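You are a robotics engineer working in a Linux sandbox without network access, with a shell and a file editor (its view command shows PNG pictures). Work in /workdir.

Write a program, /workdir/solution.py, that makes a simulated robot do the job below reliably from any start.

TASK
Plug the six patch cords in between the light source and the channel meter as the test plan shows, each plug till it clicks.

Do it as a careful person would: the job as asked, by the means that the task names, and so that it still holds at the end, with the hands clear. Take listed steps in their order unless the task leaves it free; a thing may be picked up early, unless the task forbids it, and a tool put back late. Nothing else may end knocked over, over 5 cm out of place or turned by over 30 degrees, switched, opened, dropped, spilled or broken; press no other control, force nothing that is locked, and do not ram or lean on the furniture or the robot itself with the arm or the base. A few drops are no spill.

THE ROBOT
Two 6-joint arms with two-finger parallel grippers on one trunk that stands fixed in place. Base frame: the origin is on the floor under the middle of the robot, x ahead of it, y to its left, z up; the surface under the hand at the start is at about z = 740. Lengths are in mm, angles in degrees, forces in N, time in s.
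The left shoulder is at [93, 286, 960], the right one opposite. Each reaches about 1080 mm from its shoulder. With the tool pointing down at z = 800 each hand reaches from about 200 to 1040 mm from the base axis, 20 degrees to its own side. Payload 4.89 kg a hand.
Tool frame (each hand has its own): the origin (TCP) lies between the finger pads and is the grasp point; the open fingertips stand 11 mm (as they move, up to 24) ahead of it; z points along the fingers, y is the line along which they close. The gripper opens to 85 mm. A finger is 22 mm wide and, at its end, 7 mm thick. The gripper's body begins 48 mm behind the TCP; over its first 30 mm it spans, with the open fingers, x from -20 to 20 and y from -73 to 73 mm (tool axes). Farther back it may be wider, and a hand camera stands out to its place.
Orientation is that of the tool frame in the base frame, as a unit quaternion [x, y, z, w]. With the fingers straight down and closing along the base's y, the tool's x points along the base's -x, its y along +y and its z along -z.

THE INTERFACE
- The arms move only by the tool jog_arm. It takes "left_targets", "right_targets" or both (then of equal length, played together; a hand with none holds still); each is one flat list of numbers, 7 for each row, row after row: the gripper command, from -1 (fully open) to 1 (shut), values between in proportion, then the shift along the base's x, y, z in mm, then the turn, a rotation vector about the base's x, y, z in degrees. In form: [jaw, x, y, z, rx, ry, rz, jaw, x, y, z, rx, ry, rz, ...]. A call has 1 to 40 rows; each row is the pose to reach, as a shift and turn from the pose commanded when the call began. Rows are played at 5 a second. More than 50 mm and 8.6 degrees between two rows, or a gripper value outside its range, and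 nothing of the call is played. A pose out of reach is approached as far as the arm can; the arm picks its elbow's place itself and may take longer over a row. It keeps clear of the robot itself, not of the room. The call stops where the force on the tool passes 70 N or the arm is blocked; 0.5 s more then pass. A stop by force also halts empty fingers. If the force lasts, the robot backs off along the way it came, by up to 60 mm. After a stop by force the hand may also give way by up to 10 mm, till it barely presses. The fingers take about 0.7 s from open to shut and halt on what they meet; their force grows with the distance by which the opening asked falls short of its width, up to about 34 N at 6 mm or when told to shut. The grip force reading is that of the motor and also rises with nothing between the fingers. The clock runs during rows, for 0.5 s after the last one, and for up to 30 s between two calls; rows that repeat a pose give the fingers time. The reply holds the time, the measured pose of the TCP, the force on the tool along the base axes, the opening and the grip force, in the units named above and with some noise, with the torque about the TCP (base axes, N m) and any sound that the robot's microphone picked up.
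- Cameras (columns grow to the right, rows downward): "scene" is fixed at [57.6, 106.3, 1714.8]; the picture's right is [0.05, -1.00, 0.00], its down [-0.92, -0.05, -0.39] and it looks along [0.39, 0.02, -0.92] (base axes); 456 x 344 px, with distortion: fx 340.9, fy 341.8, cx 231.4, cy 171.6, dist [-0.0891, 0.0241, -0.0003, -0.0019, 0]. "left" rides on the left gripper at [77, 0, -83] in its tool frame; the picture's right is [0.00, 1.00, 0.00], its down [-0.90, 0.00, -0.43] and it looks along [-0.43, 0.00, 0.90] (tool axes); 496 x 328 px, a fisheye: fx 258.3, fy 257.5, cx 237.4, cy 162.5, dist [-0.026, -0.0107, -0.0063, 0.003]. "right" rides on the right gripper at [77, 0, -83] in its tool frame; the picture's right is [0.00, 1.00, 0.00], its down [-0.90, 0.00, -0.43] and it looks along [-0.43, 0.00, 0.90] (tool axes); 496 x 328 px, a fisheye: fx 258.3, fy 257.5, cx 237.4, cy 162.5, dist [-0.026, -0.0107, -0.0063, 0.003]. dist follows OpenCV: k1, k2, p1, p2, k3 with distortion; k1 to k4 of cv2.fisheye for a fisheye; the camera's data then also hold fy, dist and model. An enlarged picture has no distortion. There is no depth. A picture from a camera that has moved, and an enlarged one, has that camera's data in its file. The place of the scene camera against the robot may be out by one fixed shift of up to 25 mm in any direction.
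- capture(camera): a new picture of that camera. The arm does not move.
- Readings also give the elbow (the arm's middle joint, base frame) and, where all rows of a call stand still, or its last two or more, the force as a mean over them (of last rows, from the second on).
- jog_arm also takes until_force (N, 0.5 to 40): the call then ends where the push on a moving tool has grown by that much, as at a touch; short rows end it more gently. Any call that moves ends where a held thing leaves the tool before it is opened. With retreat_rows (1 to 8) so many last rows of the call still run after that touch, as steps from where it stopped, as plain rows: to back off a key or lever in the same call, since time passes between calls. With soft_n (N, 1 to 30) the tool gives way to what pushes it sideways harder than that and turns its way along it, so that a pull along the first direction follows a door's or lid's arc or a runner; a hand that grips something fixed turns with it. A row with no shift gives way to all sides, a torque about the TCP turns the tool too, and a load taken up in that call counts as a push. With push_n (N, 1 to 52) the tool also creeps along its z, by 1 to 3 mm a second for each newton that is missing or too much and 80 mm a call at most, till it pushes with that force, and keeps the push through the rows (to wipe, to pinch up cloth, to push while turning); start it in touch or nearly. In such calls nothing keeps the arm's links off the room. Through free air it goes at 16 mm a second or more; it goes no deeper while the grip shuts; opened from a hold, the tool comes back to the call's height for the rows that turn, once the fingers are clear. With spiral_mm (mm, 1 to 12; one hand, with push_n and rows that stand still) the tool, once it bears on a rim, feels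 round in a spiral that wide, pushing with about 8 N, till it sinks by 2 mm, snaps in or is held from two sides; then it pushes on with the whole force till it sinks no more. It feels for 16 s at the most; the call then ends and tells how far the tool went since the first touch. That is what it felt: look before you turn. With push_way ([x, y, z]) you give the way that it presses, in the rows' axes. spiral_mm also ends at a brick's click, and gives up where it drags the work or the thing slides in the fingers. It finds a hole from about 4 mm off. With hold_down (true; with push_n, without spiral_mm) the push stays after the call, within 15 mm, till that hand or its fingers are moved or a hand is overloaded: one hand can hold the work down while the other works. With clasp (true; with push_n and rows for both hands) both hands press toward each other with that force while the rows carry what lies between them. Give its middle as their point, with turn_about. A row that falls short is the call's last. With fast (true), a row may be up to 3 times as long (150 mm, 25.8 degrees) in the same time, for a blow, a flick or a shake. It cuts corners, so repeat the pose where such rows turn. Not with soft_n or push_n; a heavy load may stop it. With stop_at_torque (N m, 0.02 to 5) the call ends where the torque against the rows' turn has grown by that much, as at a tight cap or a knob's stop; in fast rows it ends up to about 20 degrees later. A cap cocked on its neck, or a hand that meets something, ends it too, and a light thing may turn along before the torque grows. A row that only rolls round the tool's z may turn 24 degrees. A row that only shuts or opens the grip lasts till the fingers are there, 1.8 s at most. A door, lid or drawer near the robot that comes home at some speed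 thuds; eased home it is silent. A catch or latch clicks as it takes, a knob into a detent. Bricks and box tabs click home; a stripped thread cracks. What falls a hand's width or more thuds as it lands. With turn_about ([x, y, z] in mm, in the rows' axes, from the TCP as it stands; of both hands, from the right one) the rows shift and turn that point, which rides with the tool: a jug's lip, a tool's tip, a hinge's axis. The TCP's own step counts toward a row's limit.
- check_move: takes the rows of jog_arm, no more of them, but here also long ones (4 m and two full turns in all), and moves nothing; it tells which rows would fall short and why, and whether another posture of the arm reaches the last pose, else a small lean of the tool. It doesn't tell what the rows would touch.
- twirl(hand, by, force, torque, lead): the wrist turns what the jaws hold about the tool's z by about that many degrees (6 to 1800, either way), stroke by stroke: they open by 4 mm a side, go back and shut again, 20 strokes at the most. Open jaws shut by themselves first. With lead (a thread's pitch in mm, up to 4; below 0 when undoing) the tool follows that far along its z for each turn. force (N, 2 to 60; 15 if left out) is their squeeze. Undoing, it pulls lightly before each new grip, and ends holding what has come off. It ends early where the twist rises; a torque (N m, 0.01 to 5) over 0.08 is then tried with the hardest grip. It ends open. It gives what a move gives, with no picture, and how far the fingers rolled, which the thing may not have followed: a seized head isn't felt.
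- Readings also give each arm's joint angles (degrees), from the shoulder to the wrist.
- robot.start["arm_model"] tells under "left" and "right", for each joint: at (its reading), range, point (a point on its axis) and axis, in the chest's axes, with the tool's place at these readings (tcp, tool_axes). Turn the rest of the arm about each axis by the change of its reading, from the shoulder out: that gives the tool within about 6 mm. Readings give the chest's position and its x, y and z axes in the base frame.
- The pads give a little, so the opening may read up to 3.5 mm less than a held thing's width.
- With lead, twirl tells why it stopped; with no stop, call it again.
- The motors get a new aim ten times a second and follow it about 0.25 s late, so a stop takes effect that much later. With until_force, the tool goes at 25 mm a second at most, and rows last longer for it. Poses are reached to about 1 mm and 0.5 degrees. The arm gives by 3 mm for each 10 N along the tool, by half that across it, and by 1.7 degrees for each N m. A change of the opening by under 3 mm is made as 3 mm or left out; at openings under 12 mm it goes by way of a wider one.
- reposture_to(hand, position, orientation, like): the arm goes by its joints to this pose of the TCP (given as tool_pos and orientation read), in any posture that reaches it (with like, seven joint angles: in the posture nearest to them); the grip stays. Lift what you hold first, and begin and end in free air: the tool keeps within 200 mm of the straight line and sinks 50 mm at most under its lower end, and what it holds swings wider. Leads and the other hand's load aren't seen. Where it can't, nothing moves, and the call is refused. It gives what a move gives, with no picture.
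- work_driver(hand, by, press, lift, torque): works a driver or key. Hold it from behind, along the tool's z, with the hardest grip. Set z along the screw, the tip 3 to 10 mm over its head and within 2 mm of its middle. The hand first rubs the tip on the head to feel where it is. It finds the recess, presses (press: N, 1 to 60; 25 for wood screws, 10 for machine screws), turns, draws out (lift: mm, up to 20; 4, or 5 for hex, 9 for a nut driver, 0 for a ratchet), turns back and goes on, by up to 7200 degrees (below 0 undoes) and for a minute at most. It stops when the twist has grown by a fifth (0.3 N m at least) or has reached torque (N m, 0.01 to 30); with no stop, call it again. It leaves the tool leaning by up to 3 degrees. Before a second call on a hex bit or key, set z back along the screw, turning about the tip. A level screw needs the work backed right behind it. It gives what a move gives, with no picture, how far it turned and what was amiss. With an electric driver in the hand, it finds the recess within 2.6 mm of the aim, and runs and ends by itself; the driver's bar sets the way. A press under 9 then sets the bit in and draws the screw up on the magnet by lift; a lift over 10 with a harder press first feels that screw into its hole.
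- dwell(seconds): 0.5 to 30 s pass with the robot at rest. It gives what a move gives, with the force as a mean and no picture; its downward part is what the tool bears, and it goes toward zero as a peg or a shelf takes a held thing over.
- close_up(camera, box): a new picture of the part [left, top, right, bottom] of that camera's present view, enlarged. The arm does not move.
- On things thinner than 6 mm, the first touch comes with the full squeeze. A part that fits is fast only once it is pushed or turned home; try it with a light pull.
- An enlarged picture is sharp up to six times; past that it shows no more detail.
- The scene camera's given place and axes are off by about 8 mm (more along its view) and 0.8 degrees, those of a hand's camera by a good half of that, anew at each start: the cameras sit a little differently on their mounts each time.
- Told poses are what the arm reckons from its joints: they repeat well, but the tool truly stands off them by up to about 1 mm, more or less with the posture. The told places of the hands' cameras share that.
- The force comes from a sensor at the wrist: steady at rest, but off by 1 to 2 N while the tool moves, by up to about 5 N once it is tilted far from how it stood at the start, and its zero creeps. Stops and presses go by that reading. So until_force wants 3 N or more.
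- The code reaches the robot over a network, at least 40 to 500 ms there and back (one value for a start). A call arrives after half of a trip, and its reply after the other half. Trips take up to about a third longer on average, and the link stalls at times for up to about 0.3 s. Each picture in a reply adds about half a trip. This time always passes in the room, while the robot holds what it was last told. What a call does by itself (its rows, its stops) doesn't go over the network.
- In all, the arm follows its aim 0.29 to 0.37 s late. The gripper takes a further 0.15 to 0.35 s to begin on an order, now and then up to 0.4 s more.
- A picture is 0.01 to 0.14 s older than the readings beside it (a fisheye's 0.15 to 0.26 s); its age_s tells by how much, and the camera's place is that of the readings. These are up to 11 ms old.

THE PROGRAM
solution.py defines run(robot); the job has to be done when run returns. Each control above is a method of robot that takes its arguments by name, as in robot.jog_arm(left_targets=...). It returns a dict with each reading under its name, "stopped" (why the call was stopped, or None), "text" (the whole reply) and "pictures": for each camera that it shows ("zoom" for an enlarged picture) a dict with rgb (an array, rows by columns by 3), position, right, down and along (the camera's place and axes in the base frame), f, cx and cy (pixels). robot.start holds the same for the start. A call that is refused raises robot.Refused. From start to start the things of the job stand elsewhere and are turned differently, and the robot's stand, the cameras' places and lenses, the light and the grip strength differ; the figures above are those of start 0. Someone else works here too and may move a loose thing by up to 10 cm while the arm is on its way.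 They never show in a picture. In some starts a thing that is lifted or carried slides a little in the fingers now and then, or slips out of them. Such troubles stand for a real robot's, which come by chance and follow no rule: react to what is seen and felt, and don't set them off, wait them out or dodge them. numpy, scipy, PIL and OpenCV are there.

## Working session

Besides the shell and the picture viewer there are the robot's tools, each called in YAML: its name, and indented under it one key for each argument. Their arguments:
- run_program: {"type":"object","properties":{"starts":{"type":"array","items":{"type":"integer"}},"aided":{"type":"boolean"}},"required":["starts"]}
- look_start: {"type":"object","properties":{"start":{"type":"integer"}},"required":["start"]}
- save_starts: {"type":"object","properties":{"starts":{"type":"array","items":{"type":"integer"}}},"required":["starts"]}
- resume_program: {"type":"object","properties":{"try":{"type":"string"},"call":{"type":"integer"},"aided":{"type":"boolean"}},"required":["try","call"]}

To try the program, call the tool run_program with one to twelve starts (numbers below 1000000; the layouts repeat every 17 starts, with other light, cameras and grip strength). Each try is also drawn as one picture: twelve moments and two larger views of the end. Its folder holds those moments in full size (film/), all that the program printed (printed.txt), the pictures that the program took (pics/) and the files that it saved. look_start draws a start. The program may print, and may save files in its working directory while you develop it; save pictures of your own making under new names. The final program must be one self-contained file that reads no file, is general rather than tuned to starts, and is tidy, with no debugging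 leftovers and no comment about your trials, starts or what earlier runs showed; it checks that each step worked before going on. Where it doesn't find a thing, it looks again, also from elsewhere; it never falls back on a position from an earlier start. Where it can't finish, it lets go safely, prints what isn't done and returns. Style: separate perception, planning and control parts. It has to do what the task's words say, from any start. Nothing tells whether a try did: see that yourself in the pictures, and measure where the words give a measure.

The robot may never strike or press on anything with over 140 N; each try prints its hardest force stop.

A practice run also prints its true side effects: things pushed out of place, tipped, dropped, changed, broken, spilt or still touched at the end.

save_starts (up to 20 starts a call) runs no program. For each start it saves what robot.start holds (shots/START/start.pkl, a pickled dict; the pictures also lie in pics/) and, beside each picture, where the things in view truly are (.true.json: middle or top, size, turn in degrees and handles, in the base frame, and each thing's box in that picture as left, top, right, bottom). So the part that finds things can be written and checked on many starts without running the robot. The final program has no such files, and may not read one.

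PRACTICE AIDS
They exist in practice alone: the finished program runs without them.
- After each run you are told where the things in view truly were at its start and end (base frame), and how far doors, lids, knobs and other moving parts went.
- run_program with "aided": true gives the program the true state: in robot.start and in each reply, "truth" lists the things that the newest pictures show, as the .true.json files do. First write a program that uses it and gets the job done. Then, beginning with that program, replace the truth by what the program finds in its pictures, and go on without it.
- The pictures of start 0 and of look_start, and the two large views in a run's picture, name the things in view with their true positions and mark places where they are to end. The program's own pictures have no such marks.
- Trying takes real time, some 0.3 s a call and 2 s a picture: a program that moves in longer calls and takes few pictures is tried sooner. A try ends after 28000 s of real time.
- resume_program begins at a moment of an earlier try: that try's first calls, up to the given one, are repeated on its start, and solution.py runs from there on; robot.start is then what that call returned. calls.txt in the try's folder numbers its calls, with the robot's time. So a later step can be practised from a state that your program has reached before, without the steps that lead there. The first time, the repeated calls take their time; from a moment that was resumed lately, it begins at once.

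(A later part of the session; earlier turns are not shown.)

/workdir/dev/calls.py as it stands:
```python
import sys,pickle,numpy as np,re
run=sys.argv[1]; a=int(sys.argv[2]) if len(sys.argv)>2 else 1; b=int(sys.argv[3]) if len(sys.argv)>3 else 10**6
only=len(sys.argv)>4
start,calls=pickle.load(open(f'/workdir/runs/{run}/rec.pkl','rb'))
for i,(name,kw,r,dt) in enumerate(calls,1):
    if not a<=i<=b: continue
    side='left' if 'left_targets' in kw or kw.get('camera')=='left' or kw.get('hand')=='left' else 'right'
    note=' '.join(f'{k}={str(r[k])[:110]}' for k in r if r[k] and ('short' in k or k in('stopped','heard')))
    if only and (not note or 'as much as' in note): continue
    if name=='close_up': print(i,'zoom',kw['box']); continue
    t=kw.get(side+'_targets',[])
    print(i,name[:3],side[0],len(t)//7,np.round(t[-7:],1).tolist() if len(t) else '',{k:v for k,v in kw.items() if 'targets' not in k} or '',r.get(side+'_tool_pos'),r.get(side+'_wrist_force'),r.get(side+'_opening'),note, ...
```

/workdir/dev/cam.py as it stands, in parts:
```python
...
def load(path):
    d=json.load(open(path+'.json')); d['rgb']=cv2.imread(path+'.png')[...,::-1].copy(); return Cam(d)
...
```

run_program:
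  starts: [0,22,26]
  aided: true

```text
start 0: the program ran to its end; ended at 1109 s after 680 calls; force stops 0; side effects: none; picture: runs/011_start0/film.png
truly, at the start (base frame, mm): orange patch cord middle [318.0, 304.0, 742.0]; orange plug middle [455.0, 322.0, 745.0], turned -93.0 degrees; orange plug middle [452.0, 274.0, 745.0], turned -93.0 degrees; blue patch cord middle [347.0, 202.0, 742.0]; blue plug middle [484.0, 220.0, 745.0], turned -93.0 degrees; blue plug middle [481.0, 172.0, 745.0], turned -93.0 degrees; teal patch cord middle [306.0, 76.0, 742.0]; teal plug middle [433.0, 129.0, 745.0], turned -77.0 degrees; teal plug middle [444.0, 82.0, 745.0], turned -77.0 degrees; green patch cord middle [315.0, -65.0, 742.0]; green plug middle [421.0, 22.0, 745.0], turned -67.0 degrees; green plug middle [446.0, -20.0, 745.0], turned -62.0 degrees; purple patch cord middle [329.0, -77.0, 743.0]; purple plug middle [467.0, -68.0, 745.0], turned -98.0 degrees; purple plug middle [461.0, -117.0, 745.0], turned -95.0 degrees; yellow patch cord middle [333.0, -243.0, 742.0]
truly, at the end (base frame, mm): orange patch cord middle [447.0, 58.0, 769.0]; orange plug middle [526.0, 206.0, 785.0], turned -88.0 degrees; orange plug middle [517.0, -94.0, 785.0], turned -94.0 degrees; blue patch cord middle [401.0, 67.0, 753.0]; blue plug middle [527.0, 98.0, 785.0], turned -89.0 degrees; blue plug middle [460.0, 45.0, 747.0], turned -176.0 degrees; teal patch cord middle [429.0, 115.0, 760.0]; teal plug middle [526.0, 278.0, 785.0], turned -88.0 degrees; teal plug middle [517.0, -58.0, 785.0], turned -95.0 degrees; green patch cord middle [416.0, 64.0, 760.0]; green plug middle [526.0, 134.0, 785.0], turned -88.0 degrees; green plug middle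 [518.0, -23.0, 785.0], turned -92.0 degrees; purple patch cord middle [429.0, 11.0, 765.0]; purple plug middle [527.0, 170.0, 785.0], turned -89.0 degrees; purple plug middle [514.0, -166.0, 785.0], turned -95.0 degrees; yellow patch cord middle [437.0, 118.0, 773.0]
plugged 11 tries 23 {(1, 4): 'the plug has moved', (0, 1): 'the plug is on its edge'}
real 2050 s, in calls 2010 s

start 22: the program ran to its end; ended at 1616 s after 780 calls; force stops 0; side effects: none; picture: runs/011_start22/film.png
truly, at the start (base frame, mm): orange patch cord middle [361.0, 307.0, 742.0]; orange plug middle [498.0, 322.0, 745.0], turned -94.0 degrees; orange plug middle [495.0, 274.0, 745.0], turned -94.0 degrees; blue patch cord middle [380.0, 217.0, 742.0]; blue plug middle [517.0, 231.0, 745.0], turned -94.0 degrees; blue plug middle [514.0, 183.0, 745.0], turned -94.0 degrees; teal patch cord middle [368.0, 115.0, 742.0]; teal plug middle [506.0, 121.0, 745.0], turned -98.0 degrees; teal plug middle [499.0, 73.0, 745.0], turned -98.0 degrees; green patch cord middle [371.0, -13.0, 742.0]; green plug middle [506.0, 17.0, 745.0], turned -88.0 degrees; green plug middle [508.0, -31.0, 745.0], turned -88.0 degrees; purple patch cord middle [383.0, -96.0, 742.0]; purple plug middle [517.0, -67.0, 745.0], turned -88.0 degrees; purple plug middle [519.0, -115.0, 745.0], turned -88.0 degrees; yellow patch cord middle [361.0, -173.0, 742.0]
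truly, at the end (base frame, mm): orange patch cord middle [522.0, 70.0, 775.0]; orange plug middle [586.0, 214.0, 785.0], turned -89.0 degrees; orange plug middle [588.0, -91.0, 785.0], turned -96.0 degrees; blue patch cord middle [464.0, 139.0, 751.0]; blue plug middle [588.0, 106.0, 785.0], turned -90.0 degrees; blue plug middle [482.0, 187.0, 749.0], turned 85.0 degrees; teal patch cord middle [463.0, 146.0, 751.0]; teal plug middle [585.0, 285.0, 785.0], turned -87.0 degrees; teal plug middle [522.0, 92.0, 749.0], turned -73.0 degrees; green patch cord middle [467.0, 60.0, 754.0]; green plug middle [587.0, 141.0, 785.0], turned -88.0 degrees; green plug middle [594.0, -18.0, 785.0], turned -98.0 degrees; purple patch cord middle [494.0, 6.0, 760.0]; purple plug middle [587.0, 178.0, 785.0], turned -88.0 degrees; purple plug middle [582.0, -161.0, 785.0], turned -98.0 degrees; yellow patch cord middle [523.0, 115.0, 779.0]
plugged 10 tries 31 {(1, 2): 'no plug is seen there', (1, 5): 'the plug did not click', (1, 4): 'the plug is on its edge'}
real 2524 s, in calls 2480 s

start 26: the program ran to its end; ended at 3289 s after 1488 calls; force stops 0; side effects: none; picture: runs/011_start26/film.png
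truly, at the start (base frame, mm): orange patch cord middle [463.0, 320.0, 742.0]; orange plug middle [599.0, 344.0, 745.0], turned -90.0 degrees; orange plug middle [598.0, 296.0, 745.0], turned -90.0 degrees; blue patch cord middle [353.0, 189.0, 742.0]; blue plug middle [482.0, 236.0, 745.0], turned -80.0 degrees; blue plug middle [491.0, 189.0, 745.0], turned -80.0 degrees; teal patch cord middle [356.0, 57.0, 742.0]; teal plug middle [493.0, 74.0, 745.0], turned -93.0 degrees; teal plug middle [491.0, 26.0, 745.0], turned -93.0 degrees; green patch cord middle [323.0, -12.0, 742.0]; green plug middle [461.0, -10.0, 745.0], turned -99.0 degrees; green plug middle [453.0, -58.0, 745.0], turned -99.0 degrees; purple patch cord middle [297.0, -172.0, 743.0]; purple plug middle [420.0, -114.0, 745.0], turned -70.0 degrees; purple plug middle [430.0, -154.0, 745.0], turned -93.0 degrees; yellow patch cord middle [326.0, -212.0, 742.0]
truly, at the end (base frame, mm): orange patch cord middle [430.0, 22.0, 769.0]; orange plug middle [529.0, 158.0, 785.0], turned -87.0 degrees; orange plug middle [420.0, -108.0, 745.0], turned -140.0 degrees; blue patch cord middle [403.0, 83.0, 759.0]; blue plug middle [531.0, 51.0, 785.0], turned -89.0 degrees; blue plug middle [463.0, 194.0, 749.0], turned -68.0 degrees; teal patch cord middle [438.0, -38.0, 753.0]; teal plug middle [453.0, -140.0, 747.0], turned -108.0 degrees; teal plug middle [523.0, -111.0, 785.0], turned -98.0 degrees; green patch cord middle [412.0, 4.0, 762.0]; green plug middle [531.0, 87.0, 785.0], turned -88.0 degrees; green plug middle [527.0, -75.0, 785.0], turned -99.0 degrees; purple patch cord middle [438.0, -26.0, 774.0]; purple plug middle [531.0, 123.0, 785.0], turned -88.0 degrees; purple plug middle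 [512.0, -219.0, 785.0], turned -97.0 degrees; yellow patch cord middle [402.0, -73.0, 750.0]
plugged 8 tries 56 {(1, 4): 'the fingers do not get down beside the plug', (0, 1): 'the plug is not gripped cleanly', (1, 5): 'the fingers do not get down beside the plug', (1, 3): 'the fingers do not get down beside the plug', (0, 0): 'the fingers do not get down beside the plug'}
real 6014 s, in calls 5915 s
```

```bash
cd /workdir && cut -c1-230 runs/011_start0/log.txt | grep -v '  push' | head -150
```

```text
   5 rows [534.50 -80.00 785.00] -1.50 [0.99 0.96 0.96 0.92 0.77 0.75] [546.50 184.00 785.00] 0.00 [0.71 0.72 0.70 0.87 0.81 0.86]
  17 cal left [1.13 -0.63 -3.74] [-0.26 0.39 0.12] [542.63 188.05 785.00] 0.56 1.00
  30 cal right [-0.09 -5.59 4.52] [0.19 -0.34 -0.08] [534.28 -77.19 785.00] -2.05 1.00
  32 card 7.20 0 0.94 0.23 [2.00 1.00 4.00 0.00 5.00 3.00] [np.float32(0.94091266), np.float32(0.47690943)]
  32 card 11.65 1 0.94 0.19 [3.00 0.00 1.00 2.00 4.00 5.00] [np.float32(0.43837914), np.float32(0.9388408)]
  38 overview or1.00/0.0(456,321,-2) or1.00/0.0(454,273,-2) ye1.00/0.0(471,-220,20) ye1.00/0.0(455,-174,20) gr1.00/0.0(447,-22,28) gr1.00/0.0(423,21,22) aq1.00/0.0(434,129,12) aq1.00/0.0(445,81,12) bl1.00/0.0(482,171,-2) bl1.00/0.
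  38 costs or02:4.31 or13:7.99 ye01:9.27 ye10:4.32 gr04:4.25 gr11:3.31 aq00:3.25 aq12:4.31 bl05:4.06 bl14:7.78 vi03:5.61 vi15:4.15
  38 ===== aqua (0, 0) try 1
  42 above [432.93 128.25 745.50] [12.88 0.00 0.00] 0.49 [1.0]
  44 behind [-0.68 0.15 0.00] 0.90 both [-0.06 0.08 -0.76] [12.82 -0.82 -1.43] 0.70
  44 route 2 
  47 down [-0.09 -0.49 -0.14] [-1.58 -0.18 0.01] None
  48 closed 13.70
  49 gripped [0.65 -0.90 -0.00] [-0.32 0.00 0.08] 0.73 free [-0.22 -0.01 0.27] [-0.00 -1.31 0.00] 0.00
  50 carried 13.70 [-1.79 -0.30 -1.19]  None
  51 panel 0 [-0.00 -0.22 0.00] -0.06 1.00
  53 inhand [0.83 -0.10 -0.78] [0.00 -0.12 -0.00] 0.83 slide [0.06 0.15 0.18]
  53 socket [0.00 0.02 0.16] 0.54
  56 start [-13.76 -0.23 0.02] [-0.19 0.44 0.40]
  57 enter [-5.54 0.30 0.34] [-4.83 -0.07 1.74] False
  68 gap aqua [1.68 0.14 0.00] 0.57 1.00
  74 overview or1.00/0.0(455,321,-4) or0.90/1.0(453,274,-4) ye1.00/0.0(451,-174,20) ye1.00/0.0(469,-218,20) gr1.00/0.0(421,22,24) gr1.00/0.0(446,-21,28) aq1.00/0.0(443,82,12) bl1.00/0.0(481,171,-2) bl1.00/0.0(483,219,-2) vi1.00/0.
  74 costs or02:3.16 or13:8.19 ye01:7.37 ye10:3.32 gr04:2.06 gr11:2.37 aq12:4.06 bl05:3.02 bl14:6.54 vi03:3.51 vi15:3.16
  74 ===== green (0, 4) try 1
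  77 above [420.24 21.82 745.50] [23.25 0.00 0.00] 0.55 [1.0]
  79 behind [-0.38 -0.39 0.00] 0.92 both [0.14 -0.11 -0.71] [23.51 -0.76 4.68] 0.85
  79 route 2 
  82 down [-0.42 0.44 0.06] [-1.17 -0.14 0.39] None
  83 closed 13.70
  84 gripped [0.51 0.01 0.00] [-0.12 0.00 0.04] 0.71 free [0.25 -0.01 0.04] [0.00 -1.57 0.00] 0.00
  85 carried 13.70 [-1.43 -0.02 -0.64] snap None
  86 panel 0 [-0.45 0.13 0.00] 0.11 0.97
  88 inhand [0.35 0.02 -0.26] [-0.00 0.08 -0.00] 0.83 slide [0.14 0.01 0.03]
  88 socket [-0.00 -0.28 0.11] 0.54
  91 start [-13.30 0.43 -0.17] [0.19 0.19 0.03]
  92 enter [-7.41 0.03 0.03] [1.35 -0.20 0.03] True
 106 gap green [-1.10 0.39 0.00] 0.81 1.00
 112 overview or1.00/0.0(454,322,-2) or0.89/1.0(452,274,-4) ye1.00/0.0(451,-173,20) ye1.00/0.0(468,-218,20) gr1.00/0.0(446,-22,32) aq1.00/0.1(444,83,10) bl1.00/0.0(481,171,-4) bl1.00/0.0(484,220,-2) vi1.00/0.0(461,-118,-6) vi1.00/
 112 costs or02:3.16 or13:7.22 ye01:6.38 ye10:2.40 gr11:2.04 aq12:3.20 bl05:2.99 bl14:5.78 vi03:3.49 vi15:3.14
 112 ===== green (1, 1) try 1
 115 above [445.48 -22.43 745.50] [33.08 0.00 0.00] 0.60 [1.0]
 117 behind [0.54 0.07 0.00] 0.91 both [-0.18 0.01 1.05] [33.17 0.53 1.97] 0.89
 117 route 2 
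 120 down [-0.63 0.38 0.26] [-1.53 -0.08 0.40] None
 121 closed 13.70
 122 gripped [-0.02 -0.04 0.00] [-0.20 -0.00 -0.01] 0.83 free [0.14 -0.01 0.02] [-0.00 -1.09 0.00] 0.00
 123 carried 13.70 [-2.07 -0.25 -0.77] snap None
 124 panel 1 [-2.11 -1.18 0.00] 0.25 1.00
 126 inhand [0.96 -0.01 -0.42] [0.00 -0.06 -0.00] 0.79 slide [0.43 0.24 0.21]
 126 socket [0.00 -0.09 0.46] 0.50
 129 start [-13.03 0.17 0.14] [0.16 0.16 0.08]
 130 enter [-7.53 -0.41 0.02] [2.97 -0.53 -0.76] True
 144 gap green [-0.97 0.19 0.00] 0.70 1.00
 150 overview or1.00/0.0(456,322,-2) or0.91/1.0(452,275,-4) ye1.00/0.0(452,-173,20) ye1.00/0.0(468,-218,20) aq1.00/0.0(444,83,12) bl1.00/0.0(484,221,-2) bl1.00/0.0(481,173,-2) vi1.00/0.0(461,-116,-6) vi1.00/0.0(471,-60,-36)
 150 costs or02:3.17 or13:6.08 ye01:5.85 ye10:2.10 aq12:2.00 bl05:2.55 bl14:4.73 vi03:1.43 vi15:3.10
 150 ===== violet (0, 3) try 1
 151 drag left [434.01 -31.52 762.80] [143.87 0.00 180.00] [-38.64 -10.35 0.00]
 155 pinched 1.90 [-0.91 0.72 2.60] [-0.02 -0.55 0.39]
 166 overview or1.00/0.0(455,322,-2) or0.90/1.0(453,275,-4) ye1.00/0.0(469,-218,20) ye1.00/0.0(452,-173,20) aq1.00/0.0(444,83,12) bl1.00/0.0(484,221,-2) bl1.00/0.0(482,173,-2) vi1.00/0.0(435,-67,-36) vi1.00/0.0(461,-116,-6)
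 166 costs or02:3.03 or13:6.18 ye01:5.64 ye10:1.92 aq12:1.82 bl05:2.82 bl14:5.29 vi03:4.43 vi15:2.92
 166 ===== aqua (1, 2) try 1
 169 above [443.03 81.55 745.50] [12.38 0.00 0.00] 0.48 [1.0]
 171 behind [-0.00 0.17 0.00] 0.89 both [-0.07 0.18 0.11] [12.54 -0.42 3.60] 0.75
 171 route 2 
 174 down [-1.13 0.98 0.56] [-1.59 0.20 0.17] None
 175 closed 13.70
 176 gripped [0.41 0.95 0.00] [-0.05 0.00 0.07] 0.67 free [-0.18 -0.00 0.26] [0.00 -1.47 -0.00] 0.00
 177 carried 13.70 [-2.18 -0.36 -0.10] snap None
 178 panel 1 [0.02 0.05 0.00] 0.01 0.99
 180 inhand [0.55 -0.25 0.03] [-0.00 0.32 -0.00] 0.83 slide [0.59 0.36 0.29]
 182 inhand [-0.09 -0.04 0.16] [-0.00 0.05 -0.00] 0.83 slide [0.06 0.08 0.08]
 182 socket [-0.00 -0.08 0.19] 0.54
 185 start [-13.75 -0.51 0.48] [-0.17 -0.03 0.23]
 186 enter [-5.75 0.00 -0.31] [-5.11 0.07 1.22] False
 198 gap aqua [-0.76 -0.05 0.00] 0.46 1.00
 204 overview or1.00/0.0(455,322,-2) or1.00/0.9(453,274,-2) ye1.00/0.0(452,-173,20) ye1.00/0.0(469,-218,20) bl1.00/0.0(483,222,-2) bl1.00/0.0(482,173,-2) vi1.00/0.0(435,-67,-36) vi1.00/0.0(461,-116,-6)
 204 costs or02:1.31 or13:4.43 ye01:3.00 ye10:0.24 bl05:0.14 bl14:3.94 vi03:3.47 vi15:1.24
 204 ===== blue (0, 5) try 1
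 207 above [483.17 218.81 745.50] [-2.50 0.00 0.00] 0.63 [1.0]
 209 behind [-0.02 0.10 0.00] 0.89 both [-0.04 0.07 0.08] [-2.49 -0.75 -0.12] 0.76
 209 route 2 
 212 down [-0.87 0.24 0.26] [-1.93 0.15 -0.99] None
 213 closed 13.70
 214 gripped [-0.10 -0.07 -0.00] [-0.02 0.00 0.08] 0.70 free [0.16 -0.01 0.05] [-0.00 -1.38 -0.00] 0.00
 215 carried 13.70 [-2.54 -0.28 -0.04] snap None
 216 panel 0 [0.04 0.56 0.00] 0.12 0.99
 218 inhand [0.74 -0.60 -0.49] [-0.00 0.08 0.00] 0.83 slide [0.28 0.04 0.01]
 218 socket [0.00 -0.68 0.00] 0.56
 220 start [-13.07 -0.07 -0.06] [-0.14 -0.10 0.02]
 221 enter [-7.16 0.05 -0.05] [0.96 -0.26 -0.16] True
 235 gap blue [-0.74 0.24 0.00] 0.65 1.00
 241 overview or1.00/0.0(455,322,-2) or1.00/1.0(452,274,-4) ye1.00/0.0(452,-173,20) ye1.00/0.0(469,-218,20) bl1.00/0.0(482,170,6) vi1.00/0.0(461,-118,-6) vi1.00/0.0(435,-67,-36)
 241 costs or02:0.23 or13:4.40 ye01:2.14 ye10:0.25 bl14:-0.85 vi03:3.50 vi15:1.25
 241 ===== blue (1, 4) try 1
 244 above [481.19 169.60 745.50] [6.40 0.00 0.00] 0.60 [1.0]
 246 behind [-0.10 0.04 0.00] 0.93 both [-0.04 0.02 0.01] [6.40 -0.57 -0.06] 0.75
 246 route 2 
 249 down [-0.64 0.30 -0.14] [-1.38 -0.20 0.04] None
 250 closed 13.70
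 251 gripped [0.63 0.12 -0.00] [0.01 0.00 -0.03] 0.68 free [-0.29 -0.00 0.34] [0.00 -1.31 0.00] 0.00
 252 carried 13.70 [-2.38 -0.40 -0.24] snap None
 253 panel 1 [-0.20 0.12 0.00] 0.05 0.98
 255 inhand [0.74 -0.03 -0.51] [-0.00 0.11 -0.00] 0.79 slide [0.28 0.03 0.03]
 255 socket [0.00 0.18 0.28] 0.50
 258 start [-12.81 -0.37 -0.21] [0.16 0.01 -0.02]
 259 enter [-6.90 -0.33 -0.10] [0.58 -0.57 0.34] True
 269 SETBACK the plug did not click
 271 carried 13.70 [-2.00 0.40 -0.10]  None
 281 overview or1.00/0.0(454,322,-2) or1.00/0.6(452,274,-2) ye1.00/0.0(453,-173,20) ye1.00/0.0(469,-219,20) bl0.87/0.1(442,68,20) vi1.00/0.0(461,-118,-6) vi1.00/0.0(436,-67,-38)
 281 costs or02:0.39 or13:5.13 ye01:2.63 ye10:0.49 bl14:2.19 vi03:2.49 vi15:1.23
 281 ===== orange (0, 2) try 1
 284 above [454.19 320.93 745.50] [-2.67 0.00 0.00] 0.46 [1.0]
 286 behind [-0.16 -0.43 0.00] 0.91 both [-0.10 -0.40 -0.01] [-2.55 -0.58 0.80] 0.67
 286 route 2 
 289 down [-0.02 0.95 0.06] [-2.04 0.37 0.09] None
 290 closed 13.70
 291 gripped [0.28 0.42 -0.00] [-0.01 -0.00 -0.01] 0.67 free [-0.10 -0.01 0.23] [-0.00 -1.37 0.00] 0.00
 292 carried 13.70 [-2.12 -0.36 -0.30]  None
 293 panel 0 [-0.12 0.29 0.00] -0.15 1.00
 295 inhand [1.14 -0.13 -0.36] [-0.00 -0.41 0.00] 0.83 slide [0.43 0.40 0.42]
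 295 socket [0.00 -0.18 0.43] 0.54
 298 start [-12.68 -0.41 -0.29] [-0.09 0.23 -0.06]
 299 enter [-6.19 -0.18 -0.40] [-6.17 0.29 1.23] True
 313 gap orange [-0.71 0.16 0.00] 0.81 1.00
 319 overview or0.99/0.7(451,273,-2) ye1.00/0.0(452,-173,20) ye1.00/0.0(469,-218,20) bl0.86/0.1(442,68,20) vi1.00/0.0(461,-118,-6) vi1.00/0.0(435,-68,-38)
 319 costs or13:2.84 ye01:2.71 ye10:0.59 bl14:2.35 vi03:2.54 vi15:1.31
 319 ===== yellow (1, 0) try 1
 324 above [468.03 -218.83 745.50] [20.55 0.00 0.00] 0.47 [1.0]
 326 behind [0.05 -0.08 0.00] 0.86 both [-0.08 -0.00 0.25] [20.67 -0.30 4.79] 0.84
 326 route 2 
 329 down [-0.97 0.58 -0.44] [-1.29 0.19 0.10] None
 330 closed 13.70
 331 gripped [0.31 0.74 0.00] [-0.16 0.00 0.37] 0.65 free [-0.28 -0.01 0.33] [0.00 -1.53 -0.00] 0.00
 332 carried 13.70 [-2.34 -0.41 -0.56] snap None
 333 panel 1 [0.06 -0.17 0.00] 0.01 0.99
 335 inhand [0.11 -0.13 0.03] [0.00 0.40 -0.00] 0.84 slide [0.30 0.09 0.02]
 335 socket [0.00 -0.07 0.49] 0.54
 338 start [-12.92 -0.53 0.33] [-0.12 -0.06 -0.10]
 339 enter [-5.85 0.11 -0.21] [-5.16 0.75 1.50] False
 350 gap yellow [-0.22 0.00 0.00] 0.77 1.00
 356 overview or1.00/0.8(453,274,-2) ye0.92/0.0(452,-165,-2) bl0.86/0.1(441,69,20) vi1.00/0.0(435,-67,-38) vi1.00/0.0(461,-117,-4)
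 356 costs or13:2.96 ye01:0.43 bl14:2.36 vi03:2.56 vi15:1.31
 356 ===== yellow (0, 1) try 1
 359 above [452.07 -163.92 745.50] [-0.24 0.00 0.00] 0.46 [0.88]
 361 behind [1.00 -0.38 0.00] 0.31 both [-0.64 -0.01 1.59] [-0.40 -4.59 3.23] 0.41
 361 route 2 
 364 down [-1.07 0.39 -0.70] [-2.32 0.32 -0.09] None
 365 closed 11.30
 365 SETBACK the plug is on its edge
 374 overview or1.00/0.7(453,274,-2) ye0.93/0.0(452,-164,-2) bl0.87/0.1(441,69,20) vi1.00/0.0(435,-67,-38) vi1.00/0.0(461,-117,-6)
```

View /workdir/runs/011_start0/film.png

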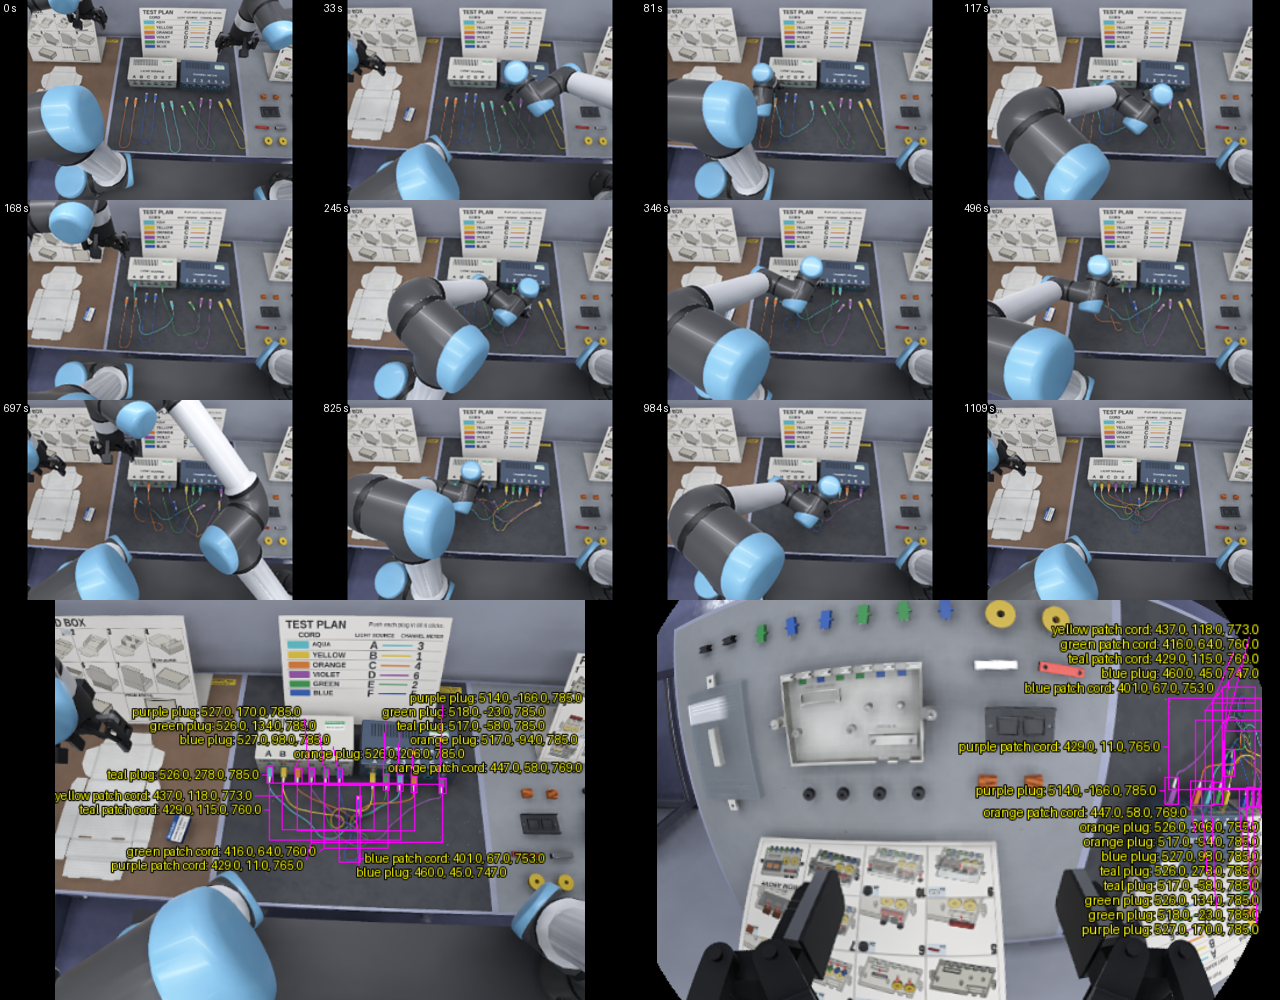

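```bash
cd /workdir && cat > dev/brief.py <<'E'
import sys,re
for run in sys.argv[1:]:
    print('##',run); out=''
    for l in open(f'/workdir/runs/{run}/log.txt'):
        w=l.split()
        if len(w)<2: continue
        k=w[1]
        if k=='=====': out+=f'\n{w[0]:>4} {w[2][:3]}{w[3][1]}{w[4][0]} t{w[-1]}'
        elif k=='route' and w[2]!='2': out+=f' route{w[2]}'
        elif k=='above': out+=f' @{w[0]}'+' '.join(w[2:4]).replace('[','(')+f' {w[5][1:]} r{w[7][:-1]} s{w[8]})'
        elif k in('drag','spiral','lay'): out+=f' {k.upper()}'
        elif k=='closed' and abs(float(w[2])-13.7)>.3: out+=f' closed{w[2]}'
        elif k=='push': out=re.sub(r' F\S+$','',out)+f' F{w[5][2:]}/{w[2][1:]}'+('' if 'snap' not in l else '*')
        elif k=='SETBACK': out+=' !'+' '.join(w[2:])
        elif k=='inspect' or 'Traceback' in l or 'Error' in l: out+='\n'+l.strip()[:200].replace('np.float64','')
    print(re.sub(r'(\d+\.\d)\d+',r'\1',out))
E
python3 dev/brief.py 011_start0 011_start22 011_start26
```

```text
## 011_start0

  38 aqu00 t1 @42(432.9 128.2 12.8 r0.0 s0.4) F8.7/0.5*
  74 gre04 t1 @77(420.2 21.8 23.2 r0.0 s0.5) F11.4/-1.0*
 112 gre11 t1 @115(445.4 -22.4 33.0 r0.0 s0.6) F9.2/-0.5*
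 150 vio03 t1 DRAG
 166 aqu12 t1 @169(443.0 81.5 12.3 r0.0 s0.4) F12.0/-0.2*
 204 blu05 t1 @207(483.1 218.8 -2.5 r0.0 s0.6) F10.9/-0.6*
 241 blu14 t1 @244(481.1 169.6 6.4 r0.0 s0.6) F18.2/-3.6 !the plug did not click
 281 ora02 t1 @284(454.1 320.9 -2.6 r0.0 s0.4) F11.0/-1.0*
 319 yel10 t1 @324(468.0 -218.8 20.5 r0.0 s0.4) F9.1/0.0*
 356 yel01 t1 @359(452.0 -163.9 -0.2 r0.0 s0.4) closed11.3 !the plug is on its edge
 374 vio15 t1 @378(462.4 -116.2 -5.2 r0.0 s0.7) F8.7/-1.5*
 411 blu14 t2 @414(443.3 67.7 16.8 r0.0 s0.4) !the plug has moved
 425 ora13 t1 @429(452.0 272.7 -2.5 r0.0 s0.4) route5 F10.4/0.0*
 466 vio03 t2 @469(437.2 -66.7 -54.8 r0.0 s0.7) F9.8/0.0*
 503 yel01 t2 @506(458.8 -151.7 -58.4 r0.0 s0.5) route5 F8.6/-0.8*
 542 blu14 t3 !the plug can be taken neither by its body nor by its cord
 548 blu14 t4 @551(445.6 61.3 28.9 r90.0 s0.4) route5 !something is in the fingers' way
 566 blu14 t5 @569(445.5 63.0 25.2 r90.0 s0.4) route5 !something is in the fingers' way
 583 blu14 t6 @586(446.6 63.1 23.2 r0.0 s0.4) route5 closed11.3 !the plug is on its edge
 605 blu14 t7 !the plug can be taken neither by its body nor by its cord
 611 blu14 t8 @614(445.9 64.0 24.7 r90.0 s0.5) route5 closed10.8
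 635 blu14 t9 @638(460.1 44.2 2.2 r0.0 s0.4) !the plug has moved
 649 blu14 t10 @652(460.1 44.0 2.2 r0.0 s0.4) !the plug has moved
671 inspect 0 {(0, 0): (-0.2), (0, 1): (1.0), (0, 2): (0.8), (0, 3): (-0.3), (0, 4): (1.2
679 inspect 1 {(1, 0): (0.7), (1, 1): (0.7), (1, 2): (0.7), (1, 3): (-0.1), (1, 5): (0.8
## 011_start22

  38 aqu00 t1 @42(505.4 120.1 -7.6 r0.0 s0.5) F9.2/0.5*
  72 gre04 t1 @75(505.7 15.9 2.1 r0.0 s0.7) F8.9/-0.3*
 106 gre11 t1 @109(507.2 -31.8 2.1 r0.0 s0.6) SPIRAL F11.1/-0.8*
 144 blu05 t1 @147(517.1 230.0 -4.2 r0.0 s0.7) F10.1/0.9*
 182 aqu12 t1 @185(499.2 72.3 -8.0 r0.0 s0.5) F19.3/-3.1 !the plug did not click
 222 ora02 t1 @225(497.9 321.3 -3.4 r0.0 s0.6) F12.0/0.4*
 261 yel10 t1 @266(495.4 -203.5 -2.4 r0.0 s0.6) F12.0/-0.6*
 300 yel01 t1 @303(499.4 -150.3 -35.2 r0.0 s0.7) F8.7/-0.3*
 335 vio15 t1 @340(518.7 -115.5 2.3 r0.0 s0.6) SPIRAL F20.6/-3.1 !the plug did not click
 375 vio15 t2 @379(512.3 -152.7 -10.0 r0.0 s0.5) F10.9/-0.3*
 414 vio03 t1 @417(516.9 -66.8 3.9 r0.0 s0.5) F11.1/1.1*
 451 blu14 t1 @454(512.8 181.2 8.4 r0.0 s0.5) route5 !a cord lies across the plug
 474 ora13 t1 @478(494.9 273.6 -3.0 r0.0 s0.6) route5 F10.0/0.0*
 515 aqu12 t2 @518(511.8 87.4 -13.5 r90.0 s0.3) closed11.1 !the cord holds the plug back
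 534 blu14 t2 @537(513.7 180.4 12.0 r0.0 s0.7) route5 !the cord holds the plug back
 559 blu14 t3 DRAG
 575 blu14 t4 @578(484.1 207.3 75.9 r90.0 s0.5) route5 !something is in the fingers' way
 593 aqu12 t3 !the plug can be taken neither by its body nor by its cord
 599 aqu12 t4 !the plug can be taken neither by its body nor by its cord
 605 blu14 t5 @608(484.0 206.7 78.1 r90.0 s0.5) route5 !something is in the fingers' way
 623 blu14 t6 @626(484.7 206.4 76.6 r0.0 s0.5) route5 closed11.1 !the plug is on its edge
 645 aqu12 t5 @648(521.0 91.2 14.8 r0.0 s0.3) !no plug is seen there
 654 aqu12 t6 !the plug can be taken neither by its body nor by its cord
 660 aqu12 t7 !the plug can be taken neither by its body nor by its cord
 666 blu14 t7 DRAG
 682 blu14 t8 @685(484.9 184.9 86.3 r90.0 s0.6) route5 !something is in the fingers' way
 700 blu14 t9 @703(482.8 185.9 83.7 r0.0 s0.5) route5 !something is in the fingers' way
 718 aqu12 t8 @721(521.3 90.3 16.9 r0.0 s0.3) !no plug is seen there
 727 aqu12 t9 !the plug can be taken neither by its body nor by its cord
 733 blu14 t10 @736(482.4 185.6 84.5 r0.0 s0.5) route5 closed11.1 !the plug is on its edge
 755 aqu12 t10 @758(456.9 168.2 -6.2 r0.0 s0.1) !no plug is seen there
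772 inspect 0 {(0, 0): (-0.0), (0, 1): (0.9), (0, 2): (-0.2), (0, 3): (-0.3), (0, 4): (0
779 inspect 1 {(1, 0): (1.3), (1, 1): (1.2), (1, 3): (0.4), (1, 5): (0.8)}
## 011_start26

  38 vio03 t1 @41(418.9 -113.5 19.9 r0.0 s0.6) F11.9/0.5*
  74 aqu00 t1 DRAG
  91 aqu12 t1 @94(489.8 25.6 -3.0 r0.0 s0.5) F8.9/-0.3*
 125 blu05 t1 @128(481.9 235.9 10.0 r0.0 s0.5) F9.5/-0.3*
 160 gre11 t1 @165(452.3 -57.8 -9.5 r0.0 s0.5) F9.6/-0.3*
 197 ora02 t1 @200(598.3 343.0 -0.3 r0.0 s0.6) F9.6/-0.5*
 233 ora13 t1 DRAG
 249 blu14 t1 DRAG !the fingers do not get down beside the cord
 262 gre04 t1 @265(460.1 -10.2 -9.7 r0.0 s0.5) F10.2/0.6*
 302 yel10 t1 @307(459.4 -247.7 -5.3 r0.0 s0.4) F12.2/0.2*
 342 yel01 t1 @345(461.8 -201.1 -25.9 r0.0 s0.4) SPIRAL F20.5/-4.6 !the plug did not click
 382 blu14 t2 DRAG
 398 vio15 t1 @403(432.9 -152.6 -34.3 r0.0 s0.7) SPIRAL F18.0/-2.4 !the plug did not click
 436 yel01 t2 @439(449.5 -208.7 -45.2 r0.0 s0.4) SPIRAL F18.9/-4.3 !the plug did not click
 476 vio15 t2 DRAG
 492 ora13 t2 @495(464.3 241.6 24.1 r0.0 s0.4) closed13.1 SPIRAL !the plug did not click
 524 ora13 t3 DRAG
 541 aqu00 t2 @546(460.8 67.9 -13.4 r0.0 s0.5) route5 F18.9/-1.6 !the plug did not click
 590 yel01 t3 DRAG
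 606 aqu00 t3 DRAG !the fingers do not get down beside the cord
 619 yel01 t4 @622(435.8 -193.7 -48.7 r90.0 s0.4) route5
 643 ora13 t4 @646(433.7 -134.0 -79.2 r0.0 s0.4) !the plug has moved
 657 vio15 t3 DRAG !the fingers do not get down beside the cord
 671 blu14 t3 DRAG !the fingers do not get down beside the cord
 685 aqu00 t4 @688(467.8 18.4 -21.8 r0.0 s0.4) F18.4/-2.4 !the plug did not click
 727 ora13 t5 @732(432.8 -135.1 -80.1 r90.0 s0.5) route5 closed10.8
 753 blu14 t4 @756(437.5 148.8 47.7 r0.0 s0.7) SPIRAL F18.2/-3.8 !the plug did not click
 793 vio15 t4 @798(432.6 26.6 -91.5 r0.0 s0.4) route5 !the fingers do not get down beside the plug
 816 yel01 t5 @819(438.2 -211.5 -18.0 r0.0 s0.4) F19.9/-3.0 !the plug did not click
 858 blu14 t5 @861(441.5 170.3 -5.3 r0.0 s0.3) SPIRAL F20.4/-5.0 !the plug did not click
 896 ora13 t6 @901(443.5 -138.3 -42.0 r0.0 s0.6) !the fingers do not get down beside the plug
 915 yel01 t6 @918(437.6 -215.4 1.4 r90.0 s0.3) route5 !the fingers do not get down beside the plug
 936 blu14 t6 @939(446.6 168.7 0.4 r0.0 s0.3) !the fingers do not get down beside the plug
 953 aqu00 t5 @956(478.9 1.3 -18.4 r0.0 s0.3) !the fingers do not get down beside the plug
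 970 ora13 t7 DRAG
 987 yel01 t7 DRAG
1003 aqu00 t6 @1008(479.8 2.2 -18.7 r0.0 s0.3) SPIRAL F18.2/-3.6 !the plug did not click
1047 aqu00 t7 !the plug can be taken neither by its body nor by its cord
1053 vio15 t5 @1056(442.0 12.0 -74.5 r0.0 s0.5) route5 !the fingers do not get down beside the plug
1074 aqu00 t8 @1077(447.3 -146.6 -10.9 r90.0 s0.4) route5 !the fingers do not get down beside the plug
1095 blu14 t7 DRAG
1112 yel01 t8 @1115(432.6 -185.8 -37.5 r90.0 s0.4) route5 !the fingers do not get down beside the plug
1133 vio15 t6 @1136(427.3 9.3 -79.4 r0.0 s0.5) route5 !the fingers do not get down beside the plug
1154 yel01 t9 @1157(434.8 -184.7 -35.8 r90.0 s0.4) route5 closed16.4 !the plug is not gripped cleanly
1176 aqu00 t9 @1178(446.5 -141.5 -13.0 r0.0 s0.3) !the plug can be taken neither by its body nor by its cord
1187 vio15 t7 DRAG !the fingers do not get down beside the cord
1200 yel01 t10 @1203(435.0 -184.1 -33.0 r90.0 s0.4) route5 closed16.7 !the plug is not gripped cleanly
1222 aqu00 t10 @1225(445.6 -144.1 -13.4 r90.0 s0.4) route5 !the fingers do not get down beside the plug
1243 blu14 t8 @1246(436.2 201.0 -31.9 r0.0 s0.4) SPIRAL F18.2/-5.9 !the plug did not click
1282 ora13 t8 @1285(419.2 -106.9 -51.7 r0.0 s0.6) route5 !the fingers do not get down beside the plug
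1303 vio15 t8 @1306(425.0 10.6 -84.7 r0.0 s0.6) route5 !the fingers do not get down beside the plug
1324 blu14 t9 @1327(450.7 201.3 -0.4 r0.0 s0.4) F21.8/-3.0 !the plug did not click
1371 ora13 t9 @1374(419.9 -107.0 -49.9 r0.0 s0.6) route5 !the fingers do not get down beside the plug
1392 vio15 t9 @1395(419.0 9.3 -87.1 r0.0 s0.5) route5 F11.9/-0.4*
1435 blu14 t10 @1438(462.9 194.1 22.7 r0.0 s0.5) !the fingers do not get down beside the plug
1452 ora13 t10 @1455(419.9 -106.9 -49.7 r0.0 s0.5) route5 !the fingers do not get down beside the plug
1480 inspect 0 {(0, 2): (1.2), (0, 3): (-0.3), (0, 4): (0.8), (0, 5): (0.8)}
1487 inspect 1 {(1, 0): (0.2), (1, 1): (1.0), (1, 2): (0.7), (1, 5): (1.0)}
```

```bash
cd /workdir && grep -E '^ *(5[6-9]|6[0-6]|9[1-9]|10[0-4]|25[8-9]|26[0-9]) ' runs/011_start0/log.txt | cut -c1-120; python3 dev/calls.py 011_start0 256 281 | cut -c1-220; python3 - <<'E'
import pickle,collections
for run in ('011_start0','011_start26'):
    s,c=pickle.load(open(f'/workdir/runs/{run}/rec.pkl','rb'))
    t=collections.Counter(); n=collections.Counter()
    for name,kw,r,dt in c:
        k=name+('_feel' if 'until_force' in kw else ''); t[k]+=dt; n[k]+=1
    print({k:(n[k],round(t[k])) for k in t})
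E
```

```text
  56 start [-13.76 -0.23 0.02] [-0.19 0.44 0.40]
  57 enter [-5.54 0.30 0.34] [-4.83 -0.07 1.74] False
  58   push [-4.59 0.19 0.09] [-6.57 -0.06 1.93] 
  59   push [-4.09 0.29 0.29] [-7.71 0.03 1.87] 
  60   push [-2.83 0.28 0.14] [-9.08 -0.41 2.14] 
  61   push [-1.43 0.36 0.34] [-9.46 -0.65 2.05] 
  62   push [-1.33 0.36 0.34] [-9.85 -0.70 2.23] 
  63   push [0.57 0.25 0.24] [-8.72 -1.04 2.18] snap
  91 start [-13.30 0.43 -0.17] [0.19 0.19 0.03]
  92 enter [-7.41 0.03 0.03] [1.35 -0.20 0.03] True
  93   push [-7.76 0.03 -0.03] [-3.41 -0.27 0.33] 
  94   push [-7.36 -0.11 -0.03] [-5.34 -0.29 0.67] 
  95   push [-5.86 0.27 -0.03] [-4.40 -0.02 0.77] 
  96   push [-5.30 0.27 -0.17] [-6.21 0.19 1.38] 
  97   push [-4.95 0.26 -0.12] [-7.91 0.25 1.74] 
  98   push [-4.39 0.16 0.14] [-10.20 0.52 2.13] 
  99   push [-3.19 0.24 -0.06] [-11.51 0.52 2.15] 
 100   push [-1.79 0.13 -0.06] [-13.68 0.56 2.82] 
 101   push [-1.03 0.17 -0.11] [-11.49 0.18 1.20] snap
 258 start [-12.81 -0.37 -0.21] [0.16 0.01 -0.02]
 259 enter [-6.90 -0.33 -0.10] [0.58 -0.57 0.34] True
 260   push [-6.88 -0.33 -0.09] [-2.16 -0.25 0.54] 
 261   push [-6.82 -0.32 -0.14] [-4.98 -0.02 0.94] 
 262   push [-6.72 -0.32 -0.04] [-7.56 0.18 1.34] 
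 263   push [-5.47 -0.24 -0.08] [-7.52 0.02 1.43] 
 264   push [-4.97 -0.22 0.02] [-9.08 0.09 1.67] 
 265   push [-5.05 -0.32 0.23] [-12.50 0.42 2.40] 
 266   push [-3.75 -0.39 0.13] [-13.05 0.11 2.53] 
 267   push [-3.74 -0.42 0.03] [-15.50 0.51 3.11] 
 268   push [-3.68 -0.38 0.09] [-18.23 0.65 3.52] 
 269 SETBACK the plug did not click
256 jog l 5 [1.0, 10.0, -0.1, 0.0, 0.0, 0.0, 0.0] {'until_force': 7.0} [494.0, -130.3, 806.3] [-2.3, -0.3, -1.2] 13.7  4s
257 jog l 3 [1.0, 0.4, -0.5, -0.1, 0.0, -0.0, -0.2]  [494.0, -130.3, 806.3] [-2.7, -0.2, -0.6] 13.7  2s
258 jog l 3 [1.0, 0.4, -0.5, -0.1, -0.0, -0.0, 0.3]  [494.7, -131.2, 806.0] [-2.9, 0.4, -0.4] 13.7  3s
259 jog l 14 [1.0, 8.8, -0.3, 0.0, 0.0, 0.0, 0.0] {'until_force': 6.5} [500.7, -131.3, 806.2] [-2.3, -0.1, 0.1] 13.7 stopped=stopped in row 13 (left hand): the force on the tool changed by as much as was asked; the comma
260 jog l 3 [1.0, 1.2, -0.1, 0.0, 0.0, 0.0, 0.0]  [500.8, -131.3, 806.3] [-5.4, 0.3, 0.2] 13.7  2s
261 jog l 3 [1.0, 1.2, -0.1, 0.0, 0.0, 0.0, 0.0]  [500.9, -131.3, 806.3] [-7.9, 0.6, 0.7] 13.7  2s
262 jog l 3 [1.0, 1.2, -0.0, 0.1, 0.0, 0.0, 0.0]  [501.0, -131.3, 806.4] [-10.5, 1.1, 1.1] 13.7  3s
263 jog l 3 [1.0, 1.2, -0.0, 0.1, 0.0, 0.0, 0.0]  [502.3, -131.3, 806.4] [-10.7, 0.8, 1.1] 13.7  3s
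264 jog l 3 [1.0, 1.2, -0.0, 0.1, 0.0, 0.0, 0.0]  [502.8, -131.3, 806.5] [-11.9, 0.9, 1.4] 13.7  3s
265 jog l 3 [1.0, 1.2, -0.0, 0.1, 0.0, 0.0, 0.0]  [502.8, -131.4, 806.8] [-15.5, 1.2, 2.2] 13.7  2s
266 jog l 3 [1.0, 1.2, -0.0, 0.2, 0.0, 0.0, 0.0]  [504.1, -131.5, 806.7] [-15.6, 0.9, 2.2] 13.7  2s
267 jog l 3 [1.0, 1.2, -0.0, 0.2, 0.0, 0.0, 0.0]  [504.2, -131.5, 806.7] [-18.6, 1.5, 3.0] 13.7  2s
268 jog l 3 [1.0, 1.2, -0.0, 0.2, 0.0, 0.0, 0.0]  [504.3, -131.5, 806.8] [-21.1, 1.7, 3.2] 13.7  2s
269 jog l 2 [1.0, -7.2, 0.2, 0.0, 0.0, 0.0, 0.0]  [504.0, -131.5, 806.4] [-3.2, 0.0, -0.8] 13.7  2s
270 jog l 7 [1.0, -19.4, 0.6, 0.2, 0.0, 0.0, 0.0] {'until_force': 18.0} [484.8, -130.7, 806.9] [-2.5, 0.1, 0.2] 13.7  5s
271 jog l 30 [1.0, -50.6, 211.2, -15.5, 0.0, 0.0, 1.6] {'until_force': 7.0} [434.1, 80.2, 792.0] [-2.0, 0.4, -0.1] 13.7  42s
272 jog l 9 [1.0, 0.0, 0.0, -25.0, 0.0, 0.0, 0.0] {'until_force': 4.0} [434.4, 80.3, 769.5] [-3.1, 0.9, 1.5] 13.7 stopped=stopped in row 9 (left hand): the force on the tool changed by as much as was asked; the commanded
273 jog l 3 [0.5, 0.0, 0.0, 0.0, 0.0, 0.0, 0.0]  [434.2, 80.4, 769.1] [-2.5, 0.2, -1.0] 22.3  4s
274 jog l 4 [0.5, -5.2, 0.0, 25.0, 0.0, 0.0, 0.0] {'until_force': 10.0} [428.4, 80.0, 793.9] [-1.0, 0.2, -1.0] 22.3  7s
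275 jog l 2 [0.5, 0.0, 0.0, 45.0, 0.0, 0.0, 0.0]  [428.9, 81.0, 839.4] [-2.8, 0.1, -0.6] 22.3  2s
276 jog l 11 [-1.0, 19.0, 223.8, 323.8, 0.0, 20.5, 0.0]  [447.8, 304.4, 1163.1] [-0.3, -0.7, 0.3] 85.2  2s
277 zoom [140, 7, 332, 197]
278 jog l 7 [-1.0, 0.0, -250.0, 0.0, 0.0, 0.0, 0.0]  [447.4, 54.3, 1162.5] [-0.1, -0.1, 0.7] 85.2  2s
279 zoom [139, 7, 331, 197]
280 jog l 7 [-1.0, 0.0, -250.0, 0.0, 0.0, 0.0, 0.0]  [447.6, -195.5, 1162.1] [-0.1, 0.1, 1.0] 85.2  1s
281 zoom [139, 7, 331, 197]
{'jog_arm': (329, 677), 'close_up': (186, 119), 'check_move': (26, 15), 'jog_arm_feel': (139, 1200)}
{'jog_arm': (667, 1846), 'close_up': (347, 277), 'check_move': (80, 62), 'jog_arm_feel': (394, 3730)}
```

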